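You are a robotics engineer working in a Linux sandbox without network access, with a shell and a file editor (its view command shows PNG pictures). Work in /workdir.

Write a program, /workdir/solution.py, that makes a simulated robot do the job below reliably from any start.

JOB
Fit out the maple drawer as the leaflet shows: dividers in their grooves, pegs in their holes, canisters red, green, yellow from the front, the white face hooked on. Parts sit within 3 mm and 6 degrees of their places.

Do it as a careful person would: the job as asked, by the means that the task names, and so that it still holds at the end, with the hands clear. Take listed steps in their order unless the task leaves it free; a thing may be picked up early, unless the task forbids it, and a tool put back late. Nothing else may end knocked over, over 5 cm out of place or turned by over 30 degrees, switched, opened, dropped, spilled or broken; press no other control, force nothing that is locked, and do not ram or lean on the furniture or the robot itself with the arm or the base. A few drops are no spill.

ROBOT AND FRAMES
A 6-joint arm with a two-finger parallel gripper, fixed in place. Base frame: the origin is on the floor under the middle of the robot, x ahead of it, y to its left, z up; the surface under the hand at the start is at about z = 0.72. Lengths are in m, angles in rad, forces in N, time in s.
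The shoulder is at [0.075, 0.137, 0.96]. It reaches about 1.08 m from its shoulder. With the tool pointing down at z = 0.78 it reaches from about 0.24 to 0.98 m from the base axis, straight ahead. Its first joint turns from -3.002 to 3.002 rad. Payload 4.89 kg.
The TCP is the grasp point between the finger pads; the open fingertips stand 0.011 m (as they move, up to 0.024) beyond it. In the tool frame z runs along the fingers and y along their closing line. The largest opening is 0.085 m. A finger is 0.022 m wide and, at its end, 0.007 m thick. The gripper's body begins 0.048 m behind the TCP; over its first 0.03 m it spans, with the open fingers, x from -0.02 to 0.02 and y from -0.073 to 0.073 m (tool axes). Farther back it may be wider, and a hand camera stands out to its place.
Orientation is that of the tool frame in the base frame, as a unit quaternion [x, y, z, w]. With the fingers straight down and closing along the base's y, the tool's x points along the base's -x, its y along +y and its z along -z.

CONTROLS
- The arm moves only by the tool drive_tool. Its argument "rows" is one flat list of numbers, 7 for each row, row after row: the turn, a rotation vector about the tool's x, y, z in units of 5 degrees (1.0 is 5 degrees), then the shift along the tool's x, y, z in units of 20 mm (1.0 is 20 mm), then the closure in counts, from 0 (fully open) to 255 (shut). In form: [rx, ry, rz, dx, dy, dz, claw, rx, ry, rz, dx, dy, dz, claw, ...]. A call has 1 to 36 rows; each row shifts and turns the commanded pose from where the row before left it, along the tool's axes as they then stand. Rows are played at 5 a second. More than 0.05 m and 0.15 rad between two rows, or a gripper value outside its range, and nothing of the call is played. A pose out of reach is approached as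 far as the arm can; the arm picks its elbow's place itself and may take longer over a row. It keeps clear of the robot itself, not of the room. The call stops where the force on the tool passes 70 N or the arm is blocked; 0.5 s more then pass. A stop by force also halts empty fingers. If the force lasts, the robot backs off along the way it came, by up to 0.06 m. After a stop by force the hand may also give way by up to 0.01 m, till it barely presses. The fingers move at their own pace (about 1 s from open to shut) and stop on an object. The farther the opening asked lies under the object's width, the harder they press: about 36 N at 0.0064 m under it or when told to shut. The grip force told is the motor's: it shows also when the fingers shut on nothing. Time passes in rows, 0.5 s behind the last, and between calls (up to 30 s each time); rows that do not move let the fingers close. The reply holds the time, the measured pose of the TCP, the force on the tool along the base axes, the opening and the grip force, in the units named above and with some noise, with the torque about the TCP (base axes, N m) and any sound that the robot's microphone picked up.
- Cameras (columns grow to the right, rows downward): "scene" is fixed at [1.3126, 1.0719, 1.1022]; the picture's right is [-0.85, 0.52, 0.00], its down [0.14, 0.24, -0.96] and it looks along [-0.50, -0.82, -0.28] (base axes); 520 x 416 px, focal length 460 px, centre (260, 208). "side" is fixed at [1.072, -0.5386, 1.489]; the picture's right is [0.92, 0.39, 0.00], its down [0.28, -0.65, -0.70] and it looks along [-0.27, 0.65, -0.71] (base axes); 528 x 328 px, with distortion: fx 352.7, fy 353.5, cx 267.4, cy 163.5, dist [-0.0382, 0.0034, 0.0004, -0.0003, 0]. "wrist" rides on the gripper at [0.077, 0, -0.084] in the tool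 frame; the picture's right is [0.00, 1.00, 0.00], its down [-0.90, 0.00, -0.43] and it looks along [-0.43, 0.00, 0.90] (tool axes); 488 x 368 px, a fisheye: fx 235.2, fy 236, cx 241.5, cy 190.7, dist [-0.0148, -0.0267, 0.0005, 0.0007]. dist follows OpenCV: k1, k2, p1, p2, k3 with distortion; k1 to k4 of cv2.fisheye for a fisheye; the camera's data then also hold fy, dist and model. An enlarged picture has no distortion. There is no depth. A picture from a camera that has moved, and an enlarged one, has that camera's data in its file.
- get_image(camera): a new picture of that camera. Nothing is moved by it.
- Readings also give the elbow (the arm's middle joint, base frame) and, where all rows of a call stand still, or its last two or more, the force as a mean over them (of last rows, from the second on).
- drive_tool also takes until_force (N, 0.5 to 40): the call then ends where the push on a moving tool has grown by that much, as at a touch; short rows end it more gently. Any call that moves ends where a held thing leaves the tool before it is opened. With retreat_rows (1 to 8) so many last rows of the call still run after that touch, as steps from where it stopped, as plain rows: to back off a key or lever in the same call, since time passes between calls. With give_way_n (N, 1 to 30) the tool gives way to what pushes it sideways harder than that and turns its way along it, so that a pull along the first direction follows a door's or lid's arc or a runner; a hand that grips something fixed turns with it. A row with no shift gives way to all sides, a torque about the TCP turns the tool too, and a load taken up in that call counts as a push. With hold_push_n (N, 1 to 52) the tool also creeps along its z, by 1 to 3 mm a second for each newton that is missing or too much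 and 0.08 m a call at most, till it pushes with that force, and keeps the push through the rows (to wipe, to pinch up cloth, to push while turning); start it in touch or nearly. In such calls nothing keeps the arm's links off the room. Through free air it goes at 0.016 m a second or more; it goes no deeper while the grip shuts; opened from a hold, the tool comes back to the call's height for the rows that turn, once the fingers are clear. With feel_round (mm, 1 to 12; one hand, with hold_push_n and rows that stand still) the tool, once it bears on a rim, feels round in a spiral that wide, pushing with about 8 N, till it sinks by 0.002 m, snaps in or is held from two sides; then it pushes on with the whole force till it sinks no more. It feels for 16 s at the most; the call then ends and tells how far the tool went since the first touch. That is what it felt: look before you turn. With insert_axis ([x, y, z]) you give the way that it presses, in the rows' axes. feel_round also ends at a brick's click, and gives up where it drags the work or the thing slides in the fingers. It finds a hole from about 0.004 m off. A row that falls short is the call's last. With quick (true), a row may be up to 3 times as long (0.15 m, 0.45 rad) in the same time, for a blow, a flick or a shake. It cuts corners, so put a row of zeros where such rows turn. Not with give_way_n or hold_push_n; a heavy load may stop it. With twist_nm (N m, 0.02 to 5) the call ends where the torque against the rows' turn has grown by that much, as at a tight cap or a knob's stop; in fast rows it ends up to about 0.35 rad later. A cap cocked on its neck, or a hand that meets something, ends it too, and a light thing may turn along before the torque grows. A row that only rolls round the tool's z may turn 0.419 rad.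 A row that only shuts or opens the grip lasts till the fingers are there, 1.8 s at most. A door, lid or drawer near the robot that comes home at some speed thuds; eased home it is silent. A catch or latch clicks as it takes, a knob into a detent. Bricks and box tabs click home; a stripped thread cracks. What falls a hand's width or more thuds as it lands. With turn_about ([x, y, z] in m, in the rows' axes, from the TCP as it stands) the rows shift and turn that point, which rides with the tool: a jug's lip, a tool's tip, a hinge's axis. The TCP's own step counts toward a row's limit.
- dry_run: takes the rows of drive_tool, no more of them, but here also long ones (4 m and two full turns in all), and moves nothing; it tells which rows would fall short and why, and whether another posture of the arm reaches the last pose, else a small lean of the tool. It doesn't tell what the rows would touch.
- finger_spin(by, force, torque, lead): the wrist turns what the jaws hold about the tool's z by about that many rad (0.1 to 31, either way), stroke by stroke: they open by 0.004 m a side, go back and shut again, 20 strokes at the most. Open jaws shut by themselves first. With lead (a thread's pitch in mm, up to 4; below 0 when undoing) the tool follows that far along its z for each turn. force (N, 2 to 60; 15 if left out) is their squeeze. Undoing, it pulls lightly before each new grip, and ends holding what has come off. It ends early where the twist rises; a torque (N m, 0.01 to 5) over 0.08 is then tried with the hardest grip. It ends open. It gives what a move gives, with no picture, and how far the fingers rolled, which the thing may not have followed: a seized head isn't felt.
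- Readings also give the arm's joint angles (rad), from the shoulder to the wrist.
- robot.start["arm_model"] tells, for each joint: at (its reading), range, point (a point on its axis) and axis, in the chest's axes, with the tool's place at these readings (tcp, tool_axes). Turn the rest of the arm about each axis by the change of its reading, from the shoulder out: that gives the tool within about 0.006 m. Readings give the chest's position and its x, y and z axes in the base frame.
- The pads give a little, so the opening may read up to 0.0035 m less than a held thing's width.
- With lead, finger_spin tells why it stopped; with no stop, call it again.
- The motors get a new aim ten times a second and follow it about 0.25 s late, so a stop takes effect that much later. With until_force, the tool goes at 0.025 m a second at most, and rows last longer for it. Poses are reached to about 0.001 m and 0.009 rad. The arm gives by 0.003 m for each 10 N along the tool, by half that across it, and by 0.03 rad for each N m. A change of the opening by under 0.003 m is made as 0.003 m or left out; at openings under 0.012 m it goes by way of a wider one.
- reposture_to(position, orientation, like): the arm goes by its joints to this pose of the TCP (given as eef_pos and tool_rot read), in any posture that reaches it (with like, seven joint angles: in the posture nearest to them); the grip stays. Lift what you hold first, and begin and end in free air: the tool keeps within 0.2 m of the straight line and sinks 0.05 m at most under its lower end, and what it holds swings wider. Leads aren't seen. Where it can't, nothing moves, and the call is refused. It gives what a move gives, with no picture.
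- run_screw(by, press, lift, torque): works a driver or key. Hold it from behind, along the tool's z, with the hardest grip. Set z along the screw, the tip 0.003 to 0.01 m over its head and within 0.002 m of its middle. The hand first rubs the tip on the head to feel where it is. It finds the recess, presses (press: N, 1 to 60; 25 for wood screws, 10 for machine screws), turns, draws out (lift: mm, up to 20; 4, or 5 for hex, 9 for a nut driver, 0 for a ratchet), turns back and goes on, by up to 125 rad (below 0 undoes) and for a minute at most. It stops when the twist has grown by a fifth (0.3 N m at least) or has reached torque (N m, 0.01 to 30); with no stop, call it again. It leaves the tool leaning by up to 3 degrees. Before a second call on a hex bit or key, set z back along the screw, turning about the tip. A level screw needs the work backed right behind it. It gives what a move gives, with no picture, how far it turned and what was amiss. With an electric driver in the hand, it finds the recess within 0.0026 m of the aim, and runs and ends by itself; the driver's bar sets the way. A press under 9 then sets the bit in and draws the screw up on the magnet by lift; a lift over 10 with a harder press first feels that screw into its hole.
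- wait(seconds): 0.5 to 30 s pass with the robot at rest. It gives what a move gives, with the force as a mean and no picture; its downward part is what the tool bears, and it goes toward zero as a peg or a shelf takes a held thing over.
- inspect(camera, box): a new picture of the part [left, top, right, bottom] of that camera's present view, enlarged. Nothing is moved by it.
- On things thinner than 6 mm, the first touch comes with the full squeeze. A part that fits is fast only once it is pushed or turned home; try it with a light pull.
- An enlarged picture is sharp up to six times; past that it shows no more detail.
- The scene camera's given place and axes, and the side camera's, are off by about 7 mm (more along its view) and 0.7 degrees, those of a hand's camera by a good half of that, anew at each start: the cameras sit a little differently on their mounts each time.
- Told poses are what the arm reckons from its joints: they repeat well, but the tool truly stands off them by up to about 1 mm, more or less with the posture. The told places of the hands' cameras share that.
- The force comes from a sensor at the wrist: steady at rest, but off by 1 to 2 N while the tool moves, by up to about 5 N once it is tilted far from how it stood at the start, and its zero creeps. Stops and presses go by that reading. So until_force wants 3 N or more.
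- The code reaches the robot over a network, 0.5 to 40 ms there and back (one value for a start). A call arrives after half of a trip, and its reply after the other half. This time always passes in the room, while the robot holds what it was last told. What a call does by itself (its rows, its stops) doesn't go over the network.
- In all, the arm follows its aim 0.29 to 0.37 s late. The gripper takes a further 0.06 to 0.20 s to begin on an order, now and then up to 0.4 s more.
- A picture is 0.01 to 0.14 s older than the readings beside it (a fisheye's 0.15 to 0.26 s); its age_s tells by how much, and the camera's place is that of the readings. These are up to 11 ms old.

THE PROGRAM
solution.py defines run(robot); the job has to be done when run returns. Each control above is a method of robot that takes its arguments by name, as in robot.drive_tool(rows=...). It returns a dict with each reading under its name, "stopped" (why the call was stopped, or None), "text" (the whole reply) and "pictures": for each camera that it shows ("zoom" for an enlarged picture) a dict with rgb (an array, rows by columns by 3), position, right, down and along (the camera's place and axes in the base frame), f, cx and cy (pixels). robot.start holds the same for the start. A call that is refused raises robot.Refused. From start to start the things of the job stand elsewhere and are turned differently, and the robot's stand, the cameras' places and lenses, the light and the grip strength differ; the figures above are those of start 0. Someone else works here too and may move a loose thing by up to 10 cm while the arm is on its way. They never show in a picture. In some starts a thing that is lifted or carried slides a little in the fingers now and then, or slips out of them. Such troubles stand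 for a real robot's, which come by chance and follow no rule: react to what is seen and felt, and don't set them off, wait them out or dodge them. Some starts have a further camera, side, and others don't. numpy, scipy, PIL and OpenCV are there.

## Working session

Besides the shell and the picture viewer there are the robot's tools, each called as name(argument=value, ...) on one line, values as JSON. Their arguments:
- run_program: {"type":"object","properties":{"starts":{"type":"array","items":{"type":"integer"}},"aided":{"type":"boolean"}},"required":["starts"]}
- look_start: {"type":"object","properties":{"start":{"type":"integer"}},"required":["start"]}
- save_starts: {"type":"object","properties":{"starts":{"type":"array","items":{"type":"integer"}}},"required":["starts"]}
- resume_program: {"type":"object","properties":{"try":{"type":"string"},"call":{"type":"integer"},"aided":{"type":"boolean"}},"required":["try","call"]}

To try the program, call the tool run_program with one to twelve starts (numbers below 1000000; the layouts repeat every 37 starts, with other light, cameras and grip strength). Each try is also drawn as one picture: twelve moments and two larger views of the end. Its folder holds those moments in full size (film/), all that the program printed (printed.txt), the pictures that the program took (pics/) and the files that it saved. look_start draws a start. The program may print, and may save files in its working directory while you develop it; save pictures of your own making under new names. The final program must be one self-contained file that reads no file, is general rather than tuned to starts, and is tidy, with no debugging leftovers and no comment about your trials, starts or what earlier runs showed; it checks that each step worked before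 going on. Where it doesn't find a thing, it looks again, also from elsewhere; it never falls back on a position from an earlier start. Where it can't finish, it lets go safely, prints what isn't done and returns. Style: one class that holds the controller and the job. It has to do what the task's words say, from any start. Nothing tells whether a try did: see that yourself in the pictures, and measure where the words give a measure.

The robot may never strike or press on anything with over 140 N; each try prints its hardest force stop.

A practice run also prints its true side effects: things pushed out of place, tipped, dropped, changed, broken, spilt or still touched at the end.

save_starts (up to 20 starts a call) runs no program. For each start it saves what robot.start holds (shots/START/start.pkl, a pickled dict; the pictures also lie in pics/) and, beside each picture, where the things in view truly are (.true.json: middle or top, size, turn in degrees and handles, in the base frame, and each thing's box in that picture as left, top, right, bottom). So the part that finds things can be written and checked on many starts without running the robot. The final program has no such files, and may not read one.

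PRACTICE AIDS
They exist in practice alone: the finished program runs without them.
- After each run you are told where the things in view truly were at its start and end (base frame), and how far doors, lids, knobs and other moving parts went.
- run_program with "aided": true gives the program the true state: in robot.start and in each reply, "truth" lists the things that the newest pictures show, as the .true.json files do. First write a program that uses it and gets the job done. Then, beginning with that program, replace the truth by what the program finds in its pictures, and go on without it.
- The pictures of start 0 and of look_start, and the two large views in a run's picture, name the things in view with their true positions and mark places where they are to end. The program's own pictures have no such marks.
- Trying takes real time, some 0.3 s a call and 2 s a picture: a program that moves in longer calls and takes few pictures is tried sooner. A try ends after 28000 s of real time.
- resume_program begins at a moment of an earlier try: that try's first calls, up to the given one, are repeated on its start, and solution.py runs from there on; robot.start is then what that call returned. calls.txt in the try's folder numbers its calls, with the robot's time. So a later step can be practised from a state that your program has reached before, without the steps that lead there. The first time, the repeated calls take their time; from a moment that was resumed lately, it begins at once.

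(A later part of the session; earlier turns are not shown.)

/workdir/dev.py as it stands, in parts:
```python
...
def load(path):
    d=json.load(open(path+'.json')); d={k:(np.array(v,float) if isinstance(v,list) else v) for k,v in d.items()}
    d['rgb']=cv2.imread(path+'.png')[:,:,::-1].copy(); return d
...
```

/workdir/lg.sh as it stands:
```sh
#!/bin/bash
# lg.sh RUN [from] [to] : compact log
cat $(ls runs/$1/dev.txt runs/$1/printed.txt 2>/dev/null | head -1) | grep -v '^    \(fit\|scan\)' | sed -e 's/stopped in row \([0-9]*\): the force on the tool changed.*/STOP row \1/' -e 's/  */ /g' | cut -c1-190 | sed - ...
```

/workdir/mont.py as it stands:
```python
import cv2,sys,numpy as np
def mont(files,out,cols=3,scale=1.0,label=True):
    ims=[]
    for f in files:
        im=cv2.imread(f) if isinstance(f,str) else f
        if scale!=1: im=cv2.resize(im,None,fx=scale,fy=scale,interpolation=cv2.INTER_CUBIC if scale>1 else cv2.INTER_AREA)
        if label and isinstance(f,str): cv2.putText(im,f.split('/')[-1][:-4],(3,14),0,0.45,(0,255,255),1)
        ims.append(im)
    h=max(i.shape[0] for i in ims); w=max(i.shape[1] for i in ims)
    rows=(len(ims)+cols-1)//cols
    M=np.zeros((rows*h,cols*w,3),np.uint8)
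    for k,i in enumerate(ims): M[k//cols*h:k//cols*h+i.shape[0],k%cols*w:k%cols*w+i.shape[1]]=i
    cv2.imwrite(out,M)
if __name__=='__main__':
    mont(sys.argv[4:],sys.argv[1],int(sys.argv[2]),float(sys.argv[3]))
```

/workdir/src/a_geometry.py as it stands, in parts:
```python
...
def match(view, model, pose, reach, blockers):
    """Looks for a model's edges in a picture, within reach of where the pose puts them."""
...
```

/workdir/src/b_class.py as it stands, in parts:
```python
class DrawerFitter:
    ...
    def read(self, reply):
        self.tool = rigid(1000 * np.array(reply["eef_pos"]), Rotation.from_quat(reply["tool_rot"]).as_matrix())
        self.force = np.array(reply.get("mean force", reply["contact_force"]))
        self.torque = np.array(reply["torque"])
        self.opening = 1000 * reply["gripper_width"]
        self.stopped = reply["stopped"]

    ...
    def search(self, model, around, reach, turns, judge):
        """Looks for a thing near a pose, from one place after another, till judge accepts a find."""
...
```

run_program(starts=[1,2,9,10,13,14,15,16,17,19,20,21], aided=true)

```text
start 1: the program ran to its end; ended at 224 s after 149 calls; force stops 0; side effects: none; picture: runs/020_start1/film.png
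truly, at the start (base frame, m): long notched divider middle [0.855, -0.022, 0.748], turned 91.0 degrees; long plain divider middle [0.855, 0.018, 0.748], turned 91.0 degrees; long plain divider middle [0.856, -0.062, 0.748], turned 91.0 degrees; short notched divider middle [0.858, -0.142, 0.748], turned 91.0 degrees; short notched divider middle [0.857, -0.102, 0.748], turned 91.0 degrees; walnut cup peg middle [0.696, -0.185, 0.759], turned 89.0 degrees; walnut cup peg middle [0.648, -0.184, 0.759], turned 89.0 degrees; walnut cup peg middle [0.696, -0.13, 0.759], turned 89.0 degrees; walnut cup peg middle [0.648, -0.129, 0.759], turned 89.0 degrees; walnut cup peg middle [0.697, -0.075, 0.759], turned 89.0 degrees; walnut cup peg middle [0.649, -0.074, 0.759], turned 89.0 degrees; red canister middle [0.769, 0.64, 0.754], turned 71.0 degrees; green canister middle [0.639, 0.636, 0.754], turned 85.0 degrees; yellow canister middle [0.915, 0.622, 0.754], turned 3.0 degrees; white drawer face middle [0.75, 0.513, 0.771], turned 171.0 degrees; leaflet middle [0.458, 0.15, 0.853], turned 92.0 degrees
truly, at the end (base frame, m): long notched divider middle [0.765, 0.137, 0.75], turned 90.0 degrees; long plain divider middle [0.766, 0.204, 0.75], turned 90.0 degrees; long plain divider middle [0.766, 0.266, 0.75], turned 90.0 degrees; short notched divider middle [0.8, 0.137, 0.75], turned -180.0 degrees; short notched divider middle [0.731, 0.137, 0.75], turned -180.0 degrees; walnut cup peg middle [0.696, -0.185, 0.759], turned 89.0 degrees; walnut cup peg middle [0.648, -0.184, 0.759], turned 89.0 degrees; walnut cup peg middle [0.696, -0.13, 0.759], turned 89.0 degrees; walnut cup peg middle [0.648, -0.129, 0.759], turned 89.0 degrees; walnut cup peg middle [0.697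, -0.075, 0.759], turned 89.0 degrees; walnut cup peg middle [0.649, -0.074, 0.759], turned 89.0 degrees; red canister middle [0.769, 0.64, 0.754], turned 71.0 degrees; green canister middle [0.639, 0.636, 0.754], turned 85.0 degrees; yellow canister middle [0.915, 0.622, 0.754], turned 3.0 degrees; white drawer face middle [0.75, 0.513, 0.771], turned 171.0 degrees; maple drawer box middle [0.765, 0.23, 0.759], turned 90.0 degrees
Traceback (most recent call last):
ValueError: lost

END t224 real 480 done xxxx-----------

start 2: the program ran to its end; ended at 425 s after 309 calls; force stops 0; side effects: none; picture: runs/020_start2/film.png
truly, at the start (base frame, m): long notched divider middle [0.906, -0.167, 0.748], turned 101.0 degrees; long plain divider middle [0.898, -0.128, 0.748], turned 101.0 degrees; long plain divider middle [0.914, -0.206, 0.748], turned 101.0 degrees; short notched divider middle [0.93, -0.284, 0.748], turned 101.0 degrees; short notched divider middle [0.922, -0.245, 0.748], turned 101.0 degrees; walnut cup peg middle [0.744, -0.342, 0.759], turned 77.0 degrees; walnut cup peg middle [0.697, -0.332, 0.759], turned 77.0 degrees; walnut cup peg middle [0.756, -0.289, 0.759], turned 77.0 degrees; walnut cup peg middle [0.709, -0.278, 0.759], turned 77.0 degrees; walnut cup peg middle [0.768, -0.235, 0.759], turned 77.0 degrees; walnut cup peg middle [0.721, -0.225, 0.759], turned 77.0 degrees; red canister middle [0.874, 0.489, 0.754], turned 94.0 degrees; green canister middle [0.777, 0.444, 0.754], turned 111.0 degrees; yellow canister middle [0.964, 0.437, 0.754], turned 104.0 degrees; white drawer face middle [0.831, 0.328, 0.771], turned -173.0 degrees; leaflet middle [0.566, 0.035, 0.853], turned 92.0 degrees
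truly, at the end (base frame, m): long notched divider middle [0.865, -0.013, 0.75], turned 90.0 degrees; long plain divider middle [0.865, 0.053, 0.75], turned 90.0 degrees; long plain divider middle [0.865, 0.116, 0.75], turned 90.0 degrees; short notched divider middle [0.899, -0.013, 0.75], turned 180.0 degrees; short notched divider middle [0.831, -0.013, 0.75], turned 180.0 degrees; walnut cup peg middle [0.803, 0.202, 0.763], turned 78.0 degrees; walnut cup peg middle [0.865, 0.149, 0.763], turned 77.0 degrees; walnut cup peg middle [0.803, 0.148, 0.763], turned 77.0 degrees; walnut cup peg middle [0.927, 0.203, 0.763], turned 78.0 degrees; walnut cup peg middle [0.866, 0.203, 0.763], turned 78.0 degrees; walnut cup peg middle [0.928, 0.149, 0.763], turned 77.0 degrees; red canister middle [0.931, 0.085, 0.762], turned 89.0 degrees; green canister middle [0.866, 0.086, 0.762], turned 90.0 degrees; yellow canister middle [0.801, 0.085, 0.762], turned 90.0 degrees; white drawer face middle [0.991, 0.079, 0.767], turned 90.0 degrees; maple drawer box middle [0.865, 0.08, 0.759], turned 90.0 degrees
The drawer is fitted out.

END t425 real 884 done xxxxxxxxxxxxxxx

start 9: the program ran to its end; ended at 339 s after 247 calls; force stops 0; side effects: none; picture: runs/020_start9/film.png
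truly, at the start (base frame, m): long notched divider middle [0.906, -0.011, 0.748], turned 86.0 degrees; long plain divider middle [0.909, 0.029, 0.748], turned 86.0 degrees; long plain divider middle [0.903, -0.051, 0.748], turned 86.0 degrees; short notched divider middle [0.898, -0.13, 0.748], turned 86.0 degrees; short notched divider middle [0.901, -0.091, 0.748], turned 86.0 degrees; walnut cup peg middle [0.715, -0.196, 0.759], turned 68.0 degrees; walnut cup peg middle [0.67, -0.178, 0.759], turned 68.0 degrees; walnut cup peg middle [0.735, -0.145, 0.759], turned 68.0 degrees; walnut cup peg middle [0.691, -0.127, 0.759], turned 68.0 degrees; walnut cup peg middle [0.756, -0.094, 0.759], turned 68.0 degrees; walnut cup peg middle [0.712, -0.076, 0.759], turned 68.0 degrees; red canister middle [0.812, 0.639, 0.754], turned 72.0 degrees; green canister middle [0.708, 0.622, 0.754], turned 78.0 degrees; yellow canister middle [0.917, 0.625, 0.754], turned -57.0 degrees; white drawer face middle [0.832, 0.476, 0.771], turned -168.0 degrees; leaflet middle [0.495, 0.181, 0.853], turned 82.0 degrees
truly, at the end (base frame, m): long notched divider middle [0.816, 0.137, 0.75], turned 90.0 degrees; long plain divider middle [0.815, 0.204, 0.75], turned 90.0 degrees; long plain divider middle [0.816, 0.266, 0.75], turned 90.0 degrees; short notched divider middle [0.849, 0.137, 0.75], turned 180.0 degrees; short notched divider middle [0.781, 0.137, 0.75], turned -180.0 degrees; walnut cup peg middle [0.715, -0.196, 0.759], turned 68.0 degrees; walnut cup peg middle [0.815, 0.299, 0.763], turned 68.0 degrees; walnut cup peg middle [0.754, 0.299, 0.763], turned 68.0 degrees; walnut cup peg middle [0.877, 0.353, 0.763], turned 68.0 degrees; walnut cup peg middle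 [0.815, 0.353, 0.763], turned 68.0 degrees; walnut cup peg middle [0.878, 0.299, 0.763], turned 68.0 degrees; red canister middle [0.812, 0.639, 0.754], turned 72.0 degrees; green canister middle [0.708, 0.622, 0.754], turned 78.0 degrees; yellow canister middle [0.917, 0.625, 0.754], turned -57.0 degrees; white drawer face middle [0.832, 0.476, 0.771], turned -168.0 degrees; maple drawer box middle [0.815, 0.23, 0.759], turned 90.0 degrees
Traceback (most recent call last):
ValueError: lost

END t339 real 682 done xxxxxxxxx------

start 10: the program ran to its end; ended at 199 s after 142 calls; force stops 0; side effects: none; picture: runs/020_start10/film.png
truly, at the start (base frame, m): long notched divider middle [0.939, -0.17, 0.748], turned 83.0 degrees; long plain divider middle [0.944, -0.131, 0.748], turned 83.0 degrees; long plain divider middle [0.934, -0.21, 0.748], turned 83.0 degrees; short notched divider middle [0.923, -0.289, 0.748], turned 83.0 degrees; short notched divider middle [0.928, -0.25, 0.748], turned 83.0 degrees; walnut cup peg middle [0.766, -0.263, 0.759], turned 79.0 degrees; walnut cup peg middle [0.719, -0.254, 0.759], turned 79.0 degrees; walnut cup peg middle [0.777, -0.21, 0.759], turned 79.0 degrees; walnut cup peg middle [0.73, -0.2, 0.759], turned 79.0 degrees; walnut cup peg middle [0.787, -0.156, 0.759], turned 79.0 degrees; walnut cup peg middle [0.74, -0.146, 0.759], turned 79.0 degrees; red canister middle [0.856, 0.496, 0.754], turned 96.0 degrees; green canister middle [0.688, 0.45, 0.754], turned 83.0 degrees; yellow canister middle [0.975, 0.441, 0.754], turned 175.0 degrees; white drawer face middle [0.841, 0.331, 0.771], turned -173.0 degrees; leaflet middle [0.564, -0.02, 0.853], turned 95.0 degrees
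truly, at the end (base frame, m): long notched divider middle [0.865, -0.012, 0.75], turned 90.0 degrees; long plain divider middle [0.866, 0.054, 0.75], turned 90.0 degrees; long plain divider middle [0.866, 0.116, 0.75], turned 90.0 degrees; short notched divider middle [0.898, -0.011, 0.75], turned -180.0 degrees; short notched divider middle [0.831, -0.011, 0.75], turned -180.0 degrees; walnut cup peg middle [0.766, -0.263, 0.759], turned 79.0 degrees; walnut cup peg middle [0.719, -0.254, 0.759], turned 79.0 degrees; walnut cup peg middle [0.777, -0.21, 0.759], turned 79.0 degrees; walnut cup peg middle [0.73, -0.2, 0.759], turned 79.0 degrees; walnut cup peg middle [0.787, -0.156, 0.759], turned 79.0 degrees; walnut cup peg middle [0.74, -0.146, 0.759], turned 79.0 degrees; red canister middle [0.856, 0.496, 0.754], turned 96.0 degrees; green canister middle [0.688, 0.45, 0.754], turned 83.0 degrees; yellow canister middle [0.975, 0.441, 0.754], turned 175.0 degrees; white drawer face middle [0.841, 0.331, 0.771], turned -173.0 degrees; maple drawer box middle [0.865, 0.08, 0.759], turned 90.0 degrees
Traceback (most recent call last):
ValueError: lost

END t199 real 443 done xxxx-----------

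start 13: the program ran to its end; ended at 271 s after 182 calls; force stops 0; side effects: none; picture: runs/020_start13/film.png
truly, at the start (base frame, m): long notched divider middle [0.89, -0.02, 0.748], turned 94.0 degrees; long plain divider middle [0.887, 0.02, 0.748], turned 94.0 degrees; long plain divider middle [0.892, -0.06, 0.748], turned 94.0 degrees; short notched divider middle [0.898, -0.139, 0.748], turned 94.0 degrees; short notched divider middle [0.895, -0.1, 0.748], turned 94.0 degrees; walnut cup peg middle [0.737, -0.152, 0.759], turned 97.0 degrees; walnut cup peg middle [0.689, -0.158, 0.759], turned 97.0 degrees; walnut cup peg middle [0.73, -0.097, 0.759], turned 97.0 degrees; walnut cup peg middle [0.682, -0.103, 0.759], turned 97.0 degrees; walnut cup peg middle [0.723, -0.043, 0.759], turned 97.0 degrees; walnut cup peg middle [0.676, -0.048, 0.759], turned 97.0 degrees; red canister middle [0.818, 0.591, 0.754], turned 46.0 degrees; green canister middle [0.667, 0.603, 0.754], turned 64.0 degrees; yellow canister middle [0.912, 0.581, 0.754], turned 82.0 degrees; white drawer face middle [0.783, 0.492, 0.771], turned 179.0 degrees; leaflet middle [0.509, 0.204, 0.853], turned 98.0 degrees
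truly, at the end (base frame, m): long notched divider middle [0.74, 0.257, 0.75], turned 76.0 degrees; long plain divider middle [0.757, 0.322, 0.75], turned 76.0 degrees; long plain divider middle [0.772, 0.382, 0.75], turned 76.0 degrees; short notched divider middle [0.773, 0.249, 0.75], turned 166.0 degrees; short notched divider middle [0.708, 0.265, 0.75], turned 165.0 degrees; walnut cup peg middle [0.737, -0.152, 0.759], turned 97.0 degrees; walnut cup peg middle [0.689, -0.158, 0.759], turned 97.0 degrees; walnut cup peg middle [0.73, -0.097, 0.759], turned 97.0 degrees; walnut cup peg middle [0.682, -0.103, 0.759], turned 97.0 degrees; walnut cup peg middle [0.723, -0.043, 0.759], turned 97.0 degrees; walnut cup peg middle [0.839, 0.399, 0.763], turned 83.0 degrees; red canister middle [0.82, 0.607, 0.754], turned 55.0 degrees; green canister middle [0.665, 0.624, 0.754], turned 85.0 degrees; yellow canister middle [0.912, 0.581, 0.754], turned 82.0 degrees; white drawer face middle [0.793, 0.545, 0.771], turned 168.0 degrees; maple drawer box middle [0.763, 0.347, 0.759], turned 76.0 degrees
front short divider: the drawer was not where it had been
peg 2: there is no room to grip the peg 2
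peg 2: there is no room to grip the peg 2
peg 2: there is no room to grip the peg 2
peg 2: there is no room to grip the peg 2
Not done: peg 2, peg 3, peg 4, peg 5, peg 6, red canister, green canister, yellow canister, white face

END t271 real 598 done xxxxxx---------

start 14: the program ran to its end; ended at 570 s after 381 calls; force stops 0; side effects: none; picture: runs/020_start14/film.png
truly, at the start (base frame, m): long notched divider middle [0.867, -0.164, 0.748], turned 99.0 degrees; long plain divider middle [0.86, -0.125, 0.748], turned 99.0 degrees; long plain divider middle [0.873, -0.204, 0.748], turned 99.0 degrees; short notched divider middle [0.886, -0.283, 0.748], turned 99.0 degrees; short notched divider middle [0.879, -0.243, 0.748], turned 99.0 degrees; walnut cup peg middle [0.642, -0.272, 0.759], turned 72.0 degrees; walnut cup peg middle [0.597, -0.257, 0.759], turned 72.0 degrees; walnut cup peg middle [0.66, -0.22, 0.759], turned 72.0 degrees; walnut cup peg middle [0.614, -0.205, 0.759], turned 72.0 degrees; walnut cup peg middle [0.677, -0.167, 0.759], turned 72.0 degrees; walnut cup peg middle [0.631, -0.152, 0.759], turned 72.0 degrees; red canister middle [0.809, 0.543, 0.754], turned 68.0 degrees; green canister middle [0.683, 0.529, 0.754], turned 104.0 degrees; yellow canister middle [0.944, 0.528, 0.754], turned 61.0 degrees; white drawer face middle [0.822, 0.414, 0.771], turned -173.0 degrees; leaflet middle [0.502, 0.111, 0.853], turned 89.0 degrees
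truly, at the end (base frame, m): long notched divider middle [0.816, 0.038, 0.75], turned 90.0 degrees; long plain divider middle [0.816, 0.104, 0.75], turned 90.0 degrees; long plain divider middle [0.816, 0.166, 0.75], turned 90.0 degrees; short notched divider middle [0.85, 0.039, 0.75], turned 180.0 degrees; short notched divider middle [0.782, 0.038, 0.75], turned 180.0 degrees; walnut cup peg middle [0.754, 0.253, 0.763], turned 72.0 degrees; walnut cup peg middle [0.815, 0.199, 0.763], turned 72.0 degrees; walnut cup peg middle [0.753, 0.199, 0.763], turned 72.0 degrees; walnut cup peg middle [0.878, 0.253, 0.763], turned 72.0 degrees; walnut cup peg middle [0.815, 0.253, 0.763], turned 72.0 degrees; walnut cup peg middle [0.878, 0.199, 0.763], turned 72.0 degrees; red canister middle [0.883, 0.135, 0.762], turned 90.0 degrees; green canister middle [0.816, 0.135, 0.762], turned 90.0 degrees; yellow canister middle [0.75, 0.135, 0.762], turned 90.0 degrees; white drawer face middle [0.842, 0.407, 0.781], turned -170.0 degrees; drawer front rest middle [0.831, 0.4, 0.733], turned 99.0 degrees
white face: the white face slipped out of the fingers
Traceback (most recent call last):
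ValueError: lost

END t570 real 1130 done xxxxxxxxxxxxxx-

start 15: the program ran to its end; ended at 335 s after 241 calls; force stops 0; side effects: none; picture: runs/020_start15/film.png
truly, at the start (base frame, m): long notched divider middle [0.837, -0.137, 0.748], turned 111.0 degrees; long plain divider middle [0.823, -0.099, 0.748], turned 111.0 degrees; long plain divider middle [0.852, -0.174, 0.748], turned 111.0 degrees; short notched divider middle [0.88, -0.249, 0.748], turned 111.0 degrees; short notched divider middle [0.866, -0.212, 0.748], turned 111.0 degrees; walnut cup peg middle [0.666, -0.206, 0.759], turned 82.0 degrees; walnut cup peg middle [0.619, -0.2, 0.759], turned 82.0 degrees; walnut cup peg middle [0.674, -0.152, 0.759], turned 82.0 degrees; walnut cup peg middle [0.627, -0.145, 0.759], turned 82.0 degrees; walnut cup peg middle [0.682, -0.097, 0.759], turned 82.0 degrees; walnut cup peg middle [0.634, -0.091, 0.759], turned 82.0 degrees; red canister middle [0.761, 0.597, 0.754], turned 84.0 degrees; green canister middle [0.596, 0.568, 0.754], turned 87.0 degrees; yellow canister middle [0.929, 0.586, 0.754], turned 92.0 degrees; white drawer face middle [0.734, 0.44, 0.771], turned 176.0 degrees; peg block middle [0.65, -0.148, 0.728], turned 82.0 degrees
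truly, at the end (base frame, m): long notched divider middle [0.764, 0.088, 0.75], turned 90.0 degrees; long plain divider middle [0.765, 0.153, 0.75], turned 90.0 degrees; long plain divider middle [0.765, 0.216, 0.75], turned 90.0 degrees; short notched divider middle [0.798, 0.087, 0.75], turned 180.0 degrees; short notched divider middle [0.73, 0.088, 0.75], turned 180.0 degrees; walnut cup peg middle [0.703, 0.303, 0.763], turned 82.0 degrees; walnut cup peg middle [0.765, 0.249, 0.763], turned 81.0 degrees; walnut cup peg middle [0.703, 0.249, 0.763], turned 79.0 degrees; walnut cup peg middle [0.827, 0.302, 0.763], turned 82.0 degrees; walnut cup peg middle [0.765, 0.302, 0.763], turned 81.0 degrees; walnut cup peg middle [0.827, 0.249, 0.763], turned 81.0 degrees; red canister middle [0.735, 0.617, 0.754], turned 56.0 degrees; green canister middle [0.596, 0.568, 0.754], turned 87.0 degrees; yellow canister middle [0.929, 0.586, 0.754], turned 92.0 degrees; white drawer face middle [0.734, 0.44, 0.771], turned 176.0 degrees; drawer front rest middle [0.734, 0.436, 0.733], turned 86.0 degrees
red canister: the red canister slipped out of the fingers
Traceback (most recent call last):
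ValueError: lost

END t334 real 692 done xxxxxxxxxxx----

start 16: the program ran to its end; ended at 620 s after 426 calls; force stops 0; side effects: none; picture: runs/020_start16/film.png
truly, at the start (base frame, m): long notched divider middle [0.875, -0.071, 0.748], turned 107.0 degrees; long plain divider middle [0.863, -0.033, 0.748], turned 107.0 degrees; long plain divider middle [0.886, -0.109, 0.748], turned 107.0 degrees; short notched divider middle [0.91, -0.186, 0.748], turned 107.0 degrees; short notched divider middle [0.898, -0.148, 0.748], turned 107.0 degrees; walnut cup peg middle [0.676, -0.229, 0.759], turned 68.0 degrees; walnut cup peg middle [0.632, -0.211, 0.759], turned 68.0 degrees; walnut cup peg middle [0.697, -0.178, 0.759], turned 68.0 degrees; walnut cup peg middle [0.652, -0.16, 0.759], turned 68.0 degrees; walnut cup peg middle [0.717, -0.127, 0.759], turned 68.0 degrees; walnut cup peg middle [0.673, -0.109, 0.759], turned 68.0 degrees; red canister middle [0.812, 0.569, 0.754], turned 76.0 degrees; green canister middle [0.628, 0.585, 0.754], turned 106.0 degrees; yellow canister middle [0.941, 0.588, 0.754], turned 85.0 degrees; white drawer face middle [0.769, 0.483, 0.771], turned -180.0 degrees; leaflet middle [0.506, 0.181, 0.853], turned 99.0 degrees
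truly, at the end (base frame, m): long notched divider middle [0.815, 0.087, 0.75], turned 90.0 degrees; long plain divider middle [0.815, 0.153, 0.75], turned 90.0 degrees; long plain divider middle [0.816, 0.217, 0.75], turned 90.0 degrees; short notched divider middle [0.85, 0.087, 0.75], turned -180.0 degrees; short notched divider middle [0.782, 0.087, 0.75], turned 180.0 degrees; walnut cup peg middle [0.754, 0.303, 0.763], turned 68.0 degrees; walnut cup peg middle [0.815, 0.249, 0.763], turned 68.0 degrees; walnut cup peg middle [0.753, 0.249, 0.763], turned 68.0 degrees; walnut cup peg middle [0.877, 0.303, 0.763], turned 68.0 degrees; walnut cup peg middle [0.815, 0.302, 0.763], turned 68.0 degrees; walnut cup peg middle [0.877, 0.249, 0.763], turned 68.0 degrees; red canister middle [0.881, 0.185, 0.762], turned 90.0 degrees; green canister middle [0.817, 0.185, 0.762], turned 90.0 degrees; yellow canister middle [0.75, 0.185, 0.762], turned 90.0 degrees; white drawer face middle [0.94, 0.18, 0.768], turned 90.0 degrees
The drawer is fitted out.

END t620 real 1213 done xxxxxxxxxxxxxxx

start 17: the program ran to its end; ended at 437 s after 305 calls; force stops 0; side effects: none; picture: runs/020_start17/film.png
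truly, at the start (base frame, m): long notched divider middle [0.779, -0.039, 0.748], turned 98.0 degrees; long plain divider middle [0.774, 0.001, 0.748], turned 98.0 degrees; long plain divider middle [0.785, -0.078, 0.748], turned 98.0 degrees; short notched divider middle [0.796, -0.157, 0.748], turned 98.0 degrees; short notched divider middle [0.791, -0.118, 0.748], turned 98.0 degrees; walnut cup peg middle [0.584, -0.165, 0.759], turned 79.0 degrees; walnut cup peg middle [0.536, -0.156, 0.759], turned 79.0 degrees; walnut cup peg middle [0.594, -0.111, 0.759], turned 79.0 degrees; walnut cup peg middle [0.547, -0.102, 0.759], turned 79.0 degrees; walnut cup peg middle [0.604, -0.057, 0.759], turned 79.0 degrees; walnut cup peg middle [0.557, -0.048, 0.759], turned 79.0 degrees; red canister middle [0.728, 0.597, 0.754], turned 54.0 degrees; green canister middle [0.492, 0.615, 0.754], turned -47.0 degrees; yellow canister middle [0.847, 0.542, 0.754], turned 105.0 degrees; white drawer face middle [0.674, 0.447, 0.771], turned -178.0 degrees; peg block middle [0.57, -0.107, 0.728], turned 79.0 degrees
truly, at the end (base frame, m): long notched divider middle [0.715, 0.137, 0.75], turned 90.0 degrees; long plain divider middle [0.716, 0.203, 0.75], turned 90.0 degrees; long plain divider middle [0.716, 0.266, 0.75], turned 90.0 degrees; short notched divider middle [0.749, 0.137, 0.75], turned 180.0 degrees; short notched divider middle [0.681, 0.137, 0.75], turned 180.0 degrees; walnut cup peg middle [0.654, 0.352, 0.763], turned 79.0 degrees; walnut cup peg middle [0.716, 0.299, 0.763], turned 78.0 degrees; walnut cup peg middle [0.654, 0.299, 0.763], turned 79.0 degrees; walnut cup peg middle [0.778, 0.353, 0.763], turned 79.0 degrees; walnut cup peg middle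 [0.716, 0.353, 0.763], turned 79.0 degrees; walnut cup peg middle [0.778, 0.299, 0.763], turned 79.0 degrees; red canister middle [0.783, 0.235, 0.762], turned 90.0 degrees; green canister middle [0.717, 0.235, 0.762], turned -90.0 degrees; yellow canister middle [0.65, 0.235, 0.762], turned 90.0 degrees; white drawer face middle [0.842, 0.229, 0.767], turned 90.0 degrees; maple drawer box middle [0.715, 0.23, 0.759], turned 90.0 degrees
The drawer is fitted out.

END t438 real 914 done xxxxxxxxxxxxxxx

start 19: the program ran to its end; ended at 297 s after 207 calls; force stops 0; side effects: none; picture: runs/020_start19/film.png
truly, at the start (base frame, m): long notched divider middle [0.917, -0.171, 0.748], turned 82.0 degrees; long plain divider middle [0.923, -0.131, 0.748], turned 82.0 degrees; long plain divider middle [0.911, -0.21, 0.748], turned 82.0 degrees; short notched divider middle [0.9, -0.289, 0.748], turned 82.0 degrees; short notched divider middle [0.906, -0.25, 0.748], turned 82.0 degrees; walnut cup peg middle [0.737, -0.262, 0.759], turned 86.0 degrees; walnut cup peg middle [0.689, -0.258, 0.759], turned 86.0 degrees; walnut cup peg middle [0.741, -0.207, 0.759], turned 86.0 degrees; walnut cup peg middle [0.693, -0.203, 0.759], turned 86.0 degrees; walnut cup peg middle [0.745, -0.152, 0.759], turned 86.0 degrees; walnut cup peg middle [0.697, -0.149, 0.759], turned 86.0 degrees; red canister middle [0.862, 0.459, 0.754], turned 102.0 degrees; green canister middle [0.7, 0.495, 0.754], turned 82.0 degrees; yellow canister middle [0.989, 0.477, 0.754], turned -69.0 degrees; white drawer face middle [0.777, 0.345, 0.771], turned 178.0 degrees; leaflet middle [0.545, 0.032, 0.853], turned 93.0 degrees
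truly, at the end (base frame, m): long notched divider middle [0.865, -0.012, 0.75], turned 90.0 degrees; long plain divider middle [0.866, 0.054, 0.75], turned 90.0 degrees; long plain divider middle [0.866, 0.116, 0.75], turned 90.0 degrees; short notched divider middle [0.899, -0.011, 0.75], turned 180.0 degrees; short notched divider middle [0.831, -0.012, 0.75], turned -180.0 degrees; walnut cup peg middle [0.737, -0.262, 0.759], turned 86.0 degrees; walnut cup peg middle [0.865, 0.15, 0.763], turned 85.0 degrees; walnut cup peg middle [0.742, -0.206, 0.759], turned 79.0 degrees; walnut cup peg middle [0.926, 0.203, 0.763], turned 86.0 degrees; walnut cup peg middle [0.865, 0.202, 0.763], turned 86.0 degrees; walnut cup peg middle [0.927, 0.149, 0.763], turned 86.0 degrees; red canister middle [0.862, 0.459, 0.754], turned 102.0 degrees; green canister middle [0.7, 0.495, 0.754], turned 82.0 degrees; yellow canister middle [0.989, 0.477, 0.754], turned -69.0 degrees; white drawer face middle [0.777, 0.345, 0.771], turned 178.0 degrees; peg block middle [0.717, -0.205, 0.728], turned 86.0 degrees
peg 5: the peg 5 slipped out of the fingers
Traceback (most recent call last):
ValueError: lost

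END t297 real 668 done xxxxxxxxx------

start 20: the program ran to its end; ended at 435 s after 309 calls; force stops 0; side effects: none; picture: runs/020_start20/film.png
truly, at the start (base frame, m): long notched divider middle [0.893, -0.133, 0.748], turned 87.0 degrees; long plain divider middle [0.895, -0.093, 0.748], turned 87.0 degrees; long plain divider middle [0.891, -0.173, 0.748], turned 87.0 degrees; short notched divider middle [0.888, -0.253, 0.748], turned 87.0 degrees; short notched divider middle [0.889, -0.213, 0.748], turned 87.0 degrees; walnut cup peg middle [0.738, -0.139, 0.759], turned 109.0 degrees; walnut cup peg middle [0.693, -0.155, 0.759], turned 109.0 degrees; walnut cup peg middle [0.721, -0.087, 0.759], turned 109.0 degrees; walnut cup peg middle [0.675, -0.103, 0.759], turned 109.0 degrees; walnut cup peg middle [0.703, -0.035, 0.759], turned 109.0 degrees; walnut cup peg middle [0.657, -0.051, 0.759], turned 109.0 degrees; red canister middle [0.815, 0.565, 0.754], turned 90.0 degrees; green canister middle [0.689, 0.557, 0.754], turned 40.0 degrees; yellow canister middle [0.913, 0.568, 0.754], turned 109.0 degrees; white drawer face middle [0.82, 0.411, 0.771], turned -174.0 degrees; white tube bulb middle [0.695, -0.46, 0.775], turned 90.0 degrees
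truly, at the end (base frame, m): long notched divider middle [0.816, 0.087, 0.75], turned 90.0 degrees; long plain divider middle [0.816, 0.153, 0.75], turned 90.0 degrees; long plain divider middle [0.815, 0.217, 0.75], turned 90.0 degrees; short notched divider middle [0.85, 0.088, 0.75], turned 180.0 degrees; short notched divider middle [0.782, 0.087, 0.75], turned 180.0 degrees; walnut cup peg middle [0.754, 0.303, 0.763], turned 109.0 degrees; walnut cup peg middle [0.816, 0.249, 0.763], turned 109.0 degrees; walnut cup peg middle [0.753, 0.249, 0.763], turned 109.0 degrees; walnut cup peg middle [0.877, 0.303, 0.763], turned 109.0 degrees; walnut cup peg middle [0.816, 0.302, 0.763], turned 109.0 degrees; walnut cup peg middle [0.877, 0.249, 0.763], turned 109.0 degrees; red canister middle [0.882, 0.185, 0.762], turned 90.0 degrees; green canister middle [0.817, 0.186, 0.762], turned 90.0 degrees; yellow canister middle [0.751, 0.185, 0.762], turned 90.0 degrees; white drawer face middle [0.941, 0.18, 0.768], turned 90.0 degrees; maple drawer box middle [0.815, 0.18, 0.759], turned 90.0 degrees
The drawer is fitted out.

END t435 real 878 done xxxxxxxxxxxxxxx

start 21: the program ran to its end; ended at 436 s after 299 calls; force stops 0; side effects: none; picture: runs/020_start21/film.png
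truly, at the start (base frame, m): long notched divider middle [0.811, -0.144, 0.748], turned 84.0 degrees; long plain divider middle [0.815, -0.104, 0.748], turned 84.0 degrees; long plain divider middle [0.807, -0.184, 0.748], turned 84.0 degrees; short notched divider middle [0.799, -0.263, 0.748], turned 84.0 degrees; short notched divider middle [0.803, -0.223, 0.748], turned 84.0 degrees; walnut cup peg middle [0.653, -0.276, 0.759], turned 83.0 degrees; walnut cup peg middle [0.606, -0.27, 0.759], turned 83.0 degrees; walnut cup peg middle [0.66, -0.222, 0.759], turned 83.0 degrees; walnut cup peg middle [0.613, -0.216, 0.759], turned 83.0 degrees; walnut cup peg middle [0.667, -0.167, 0.759], turned 83.0 degrees; walnut cup peg middle [0.619, -0.161, 0.759], turned 83.0 degrees; red canister middle [0.759, 0.493, 0.754], turned 58.0 degrees; green canister middle [0.601, 0.499, 0.754], turned -80.0 degrees; yellow canister middle [0.926, 0.469, 0.754], turned 87.0 degrees; white drawer face middle [0.723, 0.387, 0.771], turned 179.0 degrees; leaflet middle [0.458, 0.102, 0.853], turned 86.0 degrees
truly, at the end (base frame, m): long notched divider middle [0.766, 0.037, 0.75], turned 90.0 degrees; long plain divider middle [0.766, 0.103, 0.75], turned 90.0 degrees; long plain divider middle [0.766, 0.166, 0.75], turned 90.0 degrees; short notched divider middle [0.799, 0.037, 0.75], turned -180.0 degrees; short notched divider middle [0.732, 0.037, 0.75], turned -180.0 degrees; walnut cup peg middle [0.704, 0.252, 0.763], turned 82.0 degrees; walnut cup peg middle [0.766, 0.198, 0.763], turned 83.0 degrees; walnut cup peg middle [0.704, 0.199, 0.763], turned 82.0 degrees; walnut cup peg middle [0.828, 0.253, 0.763], turned 83.0 degrees; walnut cup peg middle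 [0.766, 0.253, 0.763], turned 83.0 degrees; walnut cup peg middle [0.828, 0.199, 0.763], turned 83.0 degrees; red canister middle [0.833, 0.136, 0.762], turned 90.0 degrees; green canister middle [0.766, 0.135, 0.762], turned -91.0 degrees; yellow canister middle [0.699, 0.135, 0.762], turned 89.0 degrees; white drawer face middle [0.891, 0.129, 0.767], turned 90.0 degrees; maple drawer box middle [0.765, 0.13, 0.759], turned 90.0 degrees
The drawer is fitted out.

END t436 real 914 done xxxxxxxxxxxxxxx
```

```bash
cd /workdir; ./lg.sh 020_start13 | awk '/fit_part front short/,0' | cut -c1-175 | head -60
```

```text
> fit_part front short divider t194
> take front short divider t194
 #131 t197.9 13r [ 875.8 -143.4 813.1] F [0.24, -0.5, 0.63] T [-0.02, -0.01, -0.01] w20.1 
> check_place front short divider t198
 = 1.0400946657589902 q0.93 (0.05 0.04 -0.11|-0.01 0.00 -0.00)
 #133 t199.2 2r [ 876. -142. 797.5] F [0.0, -0.1, 0.8] T [0.02, 0.0, -0.01] w20.1 
 #134 t201.3 7r until_force=5 [ 875.7 -141.9 765.8] F [0.4, -0.5, 0.7] T [0.08, 0.06, 0.0] w20.1 
 #135 t202.6 1r [ 875.7 -141.9 765.9] F [0.37, -0.35, 1.01] T [0.08, 0.07, -0.01] w8.2 
 #136 t204.1 4r [ 875.7 -141.9 801.2] F [-0.07, -0.38, 0.12] T [0.08, 0.01, -0.01] w8.2 
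 grasp (-22.59 0.61 40.50|0.00 0.00 0.00)
> put_in front short divider t204
> level front short divider t204
 #137 t207.8 15r [634.1 268.5 864.2] F [0.02, 0.09, 0.24] T [0.04, 0.06, -0.01] w8.2 
> search_drawer t208
 #139 t209.3 4r [633.6 268.6 924.2] F [-0.14, -0.53, 0.56] T [0.08, 0.02, -0.03] w8.2 
 #140 t211.8 9r [ 766.5 348.3 1018.4] F [0.08, -0.1, 0.87] T [0.03, 0.02, -0.01] w8.2 
front short divider: the drawer was not where it had been
> put_in front short divider t212
> level front short divider t212
 #142 t214.8 9r [633.3 268.2 863.8] F [0.06, -0.4, 0.18] T [0.07, 0.04, 0.0] w8.2 
> search_drawer t215
 #144 t216.3 4r [633.3 268.4 924.1] F [-0.36, -0.46, 0.5] T [0.04, -0.02, -0.02] w8.2 
 #145 t218.8 9r [ 766.1 348.3 1018.3] F [0.06, -0.12, 0.69] T [0.01, 0.02, 0.0] w8.2 
front short divider: the drawer was not where it had been
> put_in front short divider t219
> level front short divider t219
 #147 t221.8 9r [633.1 268.3 863.9] F [0.12, -0.36, -0.03] T [-0.03, 0.03, 0.01] w8.2 
 #149 t222.7 1r [633.1 268.1 856.5] F [0.2, -0.3, 0.4] T [0.03, 0.03, 0.01] w8.2 
 #150 t226.2 14r hold_push_n=13 [633.4 268.2 838.2] F [-1.52, -0.81, 8.97] T [-0.11, 0.18, 0.0] w8.2 
 #151 t227.5 3r [633.4 268.3 852.9] F [-0.1, -0.45, 0.13] T [0.07, -0.02, -0.01] w8.2 
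 grasp (-22.59 0.61 40.55|0.00 0.16 0.00) drawer (762.93 346.72 720.15|-14.18 0.00 0.00) True held (639.49 290.06 812.35|75.94 0.00 -0.02)
 #152 t229.4 6r [758.8 193.1 844.8] F [0.43, -0.51, 0.33] T [0.02, 0.03, 0.0] w8.2 
> sight front short divider t229
 grasp (-22.91 0.68 40.56|0.02 0.16 -0.01) drawer (763.37 346.87 720.15|-14.22 0.00 -0.00) None held (765.34 214.58 804.37|75.86 -0.02 0.08)
 TRUTH short notched divider [0.764, 0.215, 0.827] 166.0 0 [0.805, 0.85]
 #155 t230.8 3r [767.4 226.5 845.2] F [0.25, -0.3, 0.36] T [0.11, 0.02, -0.01] w8.2 
 #156 t232.5 5r [767.4 226.9 836.6] F [0.48, 0.61, 1.78] T [0.02, 0.0, 0.01] w8.2 
 #157 t234.6 7r [767.4 227.2 810.7] F [0.2, 0.3, 0.53] T [-0.02, 0.02, 0.01] w8.2 
 #158 t236.7 7r [767.6 227. 788.1] F [-0.56, 0.03, 2.7] T [0.02, 0.0, 0.0] w8.2 
> wiggle t237
 #159 t241.4 20r [767.7 226.9 788.1] F [0.07, 0.15, 0.48] T [0.06, -0.03, 0.0] w8.2 
 #160 t242.9 4r [767.8 227. 787. ] F [-0.14, -0.11, 0.49] T [0.03, -0.04, 0.01] w8.2 
 #161 t245.0 7r until_force=14 [767.8 227. 768. ] F [-0.39, -0.05, 4.13] T [0.01, 0.04, 0.02] w8.2 
> let_go front short divider t245
 #162 t246.3 1r [767.6 226.8 766. ] F [-0.09, -0.26, 1.64] T [0.03, 0.01, 0.01] w17.3 
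 #163 t248.0 5r [767.1 226.9 844.7] F [-0.34, -0.31, 0.67] T [0.04, 0.0, -0.02] w17.3 
> is_seated front short divider t248
> shows_in_place front short divider t248
 = True q0.40 (0.00 -0.58 0.02|0.12 -0.00 0.00)
STATE 164
> fit_part peg 1 t248
> take peg 1 t248
 #165 t251.4 13r [675.3 -49.7 834.2] F [-0.02, -0.66, 0.56] T [0.03, 0.03, -0.01] w32.0 
> check_place peg 1 t251
 = 0.5082450617304758 q0.95 (-0.38 0.30 0.16|-0.73 0.08 0.05)
 #167 t252.5 2r [674.7 -49.2 819.5] F [0.1, -0.3, 0.7] T [0.04, 0.01, -0.01] w32.0 
 #168 t254.6 7r until_force=5 [674.9 -49.2 788.5] F [0.1, -0.2, 0.8] T [0.04, 0.01, 0.0] w32.0 
 #169 t256.1 1r [674.9 -49.2 788.5] F [0.1, -0.18, 0.73] T [0.04, 0.02, 0.0] w16.0 
 #170 t257.6 4r [675.1 -49.1 823.6] F [-0.06, -0.38, 0.5] T [0.06, 0.02, -0.01] w16.0 
 grasp (-0.35 0.62 62.83|-0.00 0.00 0.00)
```

View /workdir/runs/020_start13/film.png

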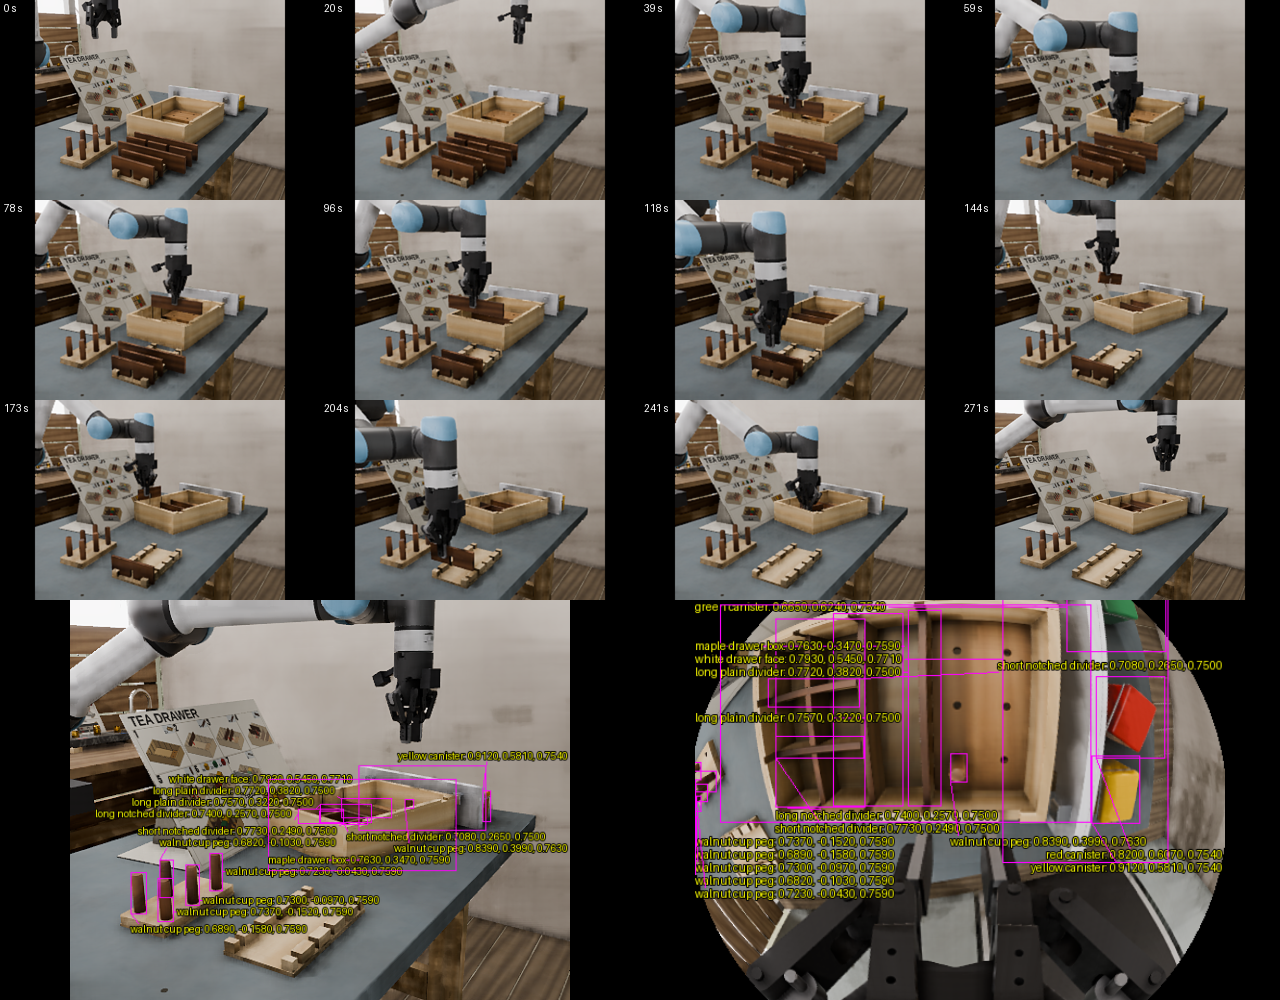

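```bash
cd /workdir && ./lg.sh 020_start13 | awk '/fit_part back short/,/fit_part front/' | cut -c1-175 | head -42; ./lg.sh 020_start13 | awk '/fit_part peg 2/,0' | head
```

```text
> fit_part back short divider t115
> take back short divider t115
 #79 t117.8 12r [ 872.8 -102.9 813.6] F [0.36, -0.57, 0.28] T [0.08, -0.02, 0.01] w20.1 
> check_place back short divider t118
 = 1.2358632527124598 q0.83 (0.07 0.01 -0.15|0.04 -0.00 0.00)
 #81 t119.1 2r [ 873.7 -102.3 797.5] F [0.0, -0.4, 0.2] T [0.05, 0.01, 0.01] w20.1 
 #82 t121.2 7r until_force=5 [ 873.8 -102.2 766.3] F [0.3, -0.5, 0.4] T [0.08, 0.05, 0.01] w20.1 
 #83 t122.5 1r [ 873.8 -102.2 766.3] F [0.32, -0.32, 0.44] T [0.09, 0.05, 0.03] w8.2 
 #84 t124.0 4r [ 873.8 -102.2 801.9] F [-0.03, -0.46, 0.18] T [0.05, 0.06, -0.01] w8.2 
 grasp (-21.57 0.59 41.17|0.00 0.00 0.00)
> put_in back short divider t124
> level back short divider t124
 #85 t127.9 16r [709.3 120.4 865.9] F [0.97, -6.38, 1.3] T [-0.22, -0.03, -0.11] w8.2 
> search_drawer t128
 #87 t129.5 4r [709.7 121.4 924.8] F [-0.19, -0.19, 0.33] T [0.0, 0.0, -0.01] w8.2 
 #88 t132.6 12r [ 819.1 230.2 1018.3] F [-0.15, -0.44, 0.3] T [0.08, -0.03, 0.0] w8.2 
back short divider: the drawer was not where it had been
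> put_in back short divider t133
> level back short divider t133
 #90 t135.9 11r [652.5 265.5 866.3] F [4.66, -1.79, 1.11] T [0.04, -0.28, -0.31] w8.5 
 #92 t136.9 1r [644.7 266.9 857.9] F [4.5, -1.5, 2.3] T [0.12, -0.33, -0.36] w8.5 
 #93 t140.3 14r hold_push_n=13 [643.9 267.2 842.2] F [5.23, -1.07, 6.12] T [0.08, -0.12, -0.29] w8.5 
 #94 t141.6 3r [643.4 267.1 860.3] F [2.06, -1.0, -0.6] T [-0.12, -0.09, -0.19] w8.2 
 grasp (-21.57 0.59 41.17|0.00 0.00 0.00) drawer (772.88 346.60 720.15|-13.02 0.00 0.00) False held (648.67 287.83 819.03|76.93 0.27 0.21)
> level back short divider t142
 #95 t142.9 3r [644.9 266.9 864.3] F [0.51, -0.24, -0.22] T [0.03, 0.05, -0.02] w8.2 
> search_drawer t143
 #97 t144.5 4r [645. 266.8 924.2] F [-0.07, -0.31, 0.26] T [0.03, 0.09, -0.01] w8.2 
 #98 t147.0 9r [ 775.6 348.8 1018. ] F [0.03, 0.03, 0.45] T [0.03, 0.02, 0.01] w8.2 
back short divider: the drawer was not where it had been
> put_in back short divider t147
> level back short divider t147
 #100 t149.9 9r [635. 268.7 866.7] F [4.19, 0.01, 2.71] T [0.3, -0.3, -0.32] w8.5 
 #102 t150.9 1r [632.3 268.2 856.7] F [1.2, -1.0, 4.2] T [0.35, -0.11, -0.08] w8.2 
 #103 t154.4 14r hold_push_n=13 [632.6 269.4 855.3] F [-0.07, -2.3, 11.86] T [0.18, -0.01, -0.02] w8.2 
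> grip_deeper back short divider t154
 #104 t156.3 1r [632.3 269.4 855.4] F [0.34, -0.27, 0.64] T [0.05, 0.01, 0.02] w13.9 
 #105 t157.6 3r [632.1 268.9 837.2] F [0.4, -0.2, 0.5] T [0.03, 0.06, 0.0] w13.9 
 #106 t158.9 1r [632.1 268.9 837.2] F [0.23, -0.25, 0.6] T [0.02, -0.02, 0.0] w8.2 
 #107 t160.2 3r [631.9 269. 857.3] F [0.07, -0.28, -0.05] T [0.0, 0.03, -0.01] w8.2 
 grasp (-21.57 0.59 45.00|0.00 0.20 0.00) drawer (762.85 346.52 720.15|-14.09 0.00 0.00) False held (636.87 289.69 812.15|76.52 0.38 0.75)
> level back short divider t160
> fit_part peg 2 t270
> take peg 2 t270
peg 2: there is no room to grip the peg 2
> take peg 2 t270
peg 2: there is no room to grip the peg 2
> take peg 2 t270
peg 2: there is no room to grip the peg 2
> take peg 2 t270
peg 2: there is no room to grip the peg 2
 #182 t271.2 3r [838.3 398.8 937.5] F [0.0, -0.1, 0.5] T [0.01, 0.01, -0.01] w25.5 
```

```bash
cd /workdir && ls runs/020_start13/pics | head -60 | tr '\n' ' '; cat > t7.py <<'E'
import re,glob,os,sys
for d in sorted(glob.glob('runs/01[89]*')+glob.glob('runs/0[2-9]*')):
    if len(sys.argv)>1 and d[5:8]<sys.argv[1]: continue
    f=d+'/dev.txt' if os.path.exists(d+'/dev.txt') else d+'/printed.txt'
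    L=open(f).read().split('\n'); out=[]; name=None; g0=None
    for i,l in enumerate(L):
        m=re.match(r'> take (.*) t',l)
        if m: name=m.group(1)
        m=re.match(r'  grasp \(([-\d.]+) ([-\d.]+) ([-\d.]+)\|[-\d.]+ ([-\d.]+) [-\d.]+\)(.*)',l)
        if m:
            g=[float(x) for x in m.groups()[:4]]
            if m.group(5) and g0 and (abs(g[2]-g0[2])>2.2 or abs(g[3]-g0[3])>2 or abs(g[0]-g0[0])>2): out.append('%s dx%.0f dz%.0f dp%.0f'%(name,g[0]-g0[0],g[2]-g0[2],g[3]-g0[3]))
            g0=g
        if 'left the tool' in l: out.append('DROP %s %s'%(name,re.search(r'\d+r \[.*?\]',l).group(0)+re.search(r' in row \d+',l).group(0)))
    print(d[5:],' | '.join(out))
E
python3 t7.py; python3 - <<'E'
import pickle,cv2
from mont import mont
LOG,PICS=pickle.load(open('/workdir/runs/020_start13/log.pkl','rb'))
mont([cv2.imdecode(PICS[n],1)[:,:,::-1].copy() for n in (86,89,91,96,101)],'/workdir/view/a.png',5)
E
```

```text
000_scene.json 000_scene.png 000_side.json 000_side.png 000_wrist.json 000_wrist.png 003_zoom.json 003_zoom.png 004_zoom.json 004_zoom.png 005_zoom.json 005_zoom.png 008_zoom.json 008_zoom.png 010_zoom.json 010_zoom.png 013_zoom.json 013_zoom.png 016_zoom.json 016_zoom.png 017_zoom.json 017_zoom.png 020_zoom.json 020_zoom.png 022_zoom.json 022_zoom.png 024_zoom.json 024_zoom.png 032_zoom.json 032_zoom.png 038_zoom.json 038_zoom.png 039_zoom.json 039_zoom.png 046_zoom.json 046_zoom.png 049_zoom.json 049_zoom.png 056_zoom.json 056_zoom.png 062_zoom.json 062_zoom.png 063_zoom.json 063_zoom.png 071_zoom.json 071_zoom.png 073_zoom.json 073_zoom.png 081_zoom.json 081_zoom.png 087_zoom.json 087_zoom.png 088_zoom.json 088_zoom.png 095_zoom.json 095_zoom.png 098_zoom.json 098_zoom.png 105_zoom.json 105_zoom.png 018_start0 first plain divider dx0 dz5 dp0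 | first plain divider dx0 dz-6 dp-0 | second plain divider dx0 dz6 dp-0 | peg 6 dx-0 dz3 dp-1 | green canister dx2 dz5 dp2
018_start11 DROP peg 5 13r [803.4 144.2 875.4] in row 11
018_start34 yellow canister dx2 dz-1 dp2
019_start1 long notched divider dx0 dz6 dp-0 | first plain divider dx8 dz0 dp0 | first plain divider dx0 dz-4 dp-0 | first plain divider dx0 dz-5 dp-0 | first plain divider dx4 dz0 dp0 | first plain divider dx0 dz-4 dp-0 | first plain divider dx3 dz0 dp0
019_start10 
019_start12 peg 1 dx-1 dz5 dp-1 | DROP peg 3 4r [ 606.8 -322.6  823. ] in row 4
019_start13 
019_start2 first plain divider dx0 dz-4 dp0 | first plain divider dx0 dz-4 dp-0 | first plain divider dx0 dz-4 dp0 | first plain divider dx4 dz0 dp0 | first plain divider dx-5 dz0 dp0 | first plain divider dx4 dz0 dp0 | first plain divider dx0 dz3 dp0 | first plain divider dx-3 dz-0 dp0 | first plain divider dx2 dz0 dp0
019_start3 green canister dx3 dz-1 dp1 | white face dx2 dz-0 dp0
019_start4 red canister dx2 dz-1 dp2
019_start5 red canister dx2 dz-0 dp2 | green canister dx2 dz-1 dp1
019_start6 red canister dx2 dz-1 dp1 | green canister dx2 dz-2 dp1 | yellow canister dx1 dz4 dp2
019_start7 
019_start8 
019_start9 
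020_start1 second plain divider dx0 dz4 dp0 | second plain divider dx0 dz-6 dp-0
020_start10 
020_start13 back short divider dx0 dz4 dp0 | back short divider dx0 dz-6 dp0 | back short divider dx-3 dz0 dp0
020_start14 red canister dx1 dz6 dp2 | DROP white face 17r [825.  373.7 907.2] in row 4
020_start15 first plain divider dx0 dz3 dp-0 | DROP red canister 16r [768.2 539.1 899.7] in row 5
020_start16 green canister dx2 dz0 dp2
020_start17 red canister dx3 dz-0 dp1
020_start19 DROP peg 5 13r [ 753.3 -132.6  877.8] in row 4
020_start2 
020_start20 yellow canister dx2 dz-0 dp2
020_start21 red canister dx2 dz-1 dp1 | green canister dx2 dz-2 dp2
020_start9 first plain divider dx0 dz-13 dp-0 | first plain divider dx0 dz-6 dp-0
```

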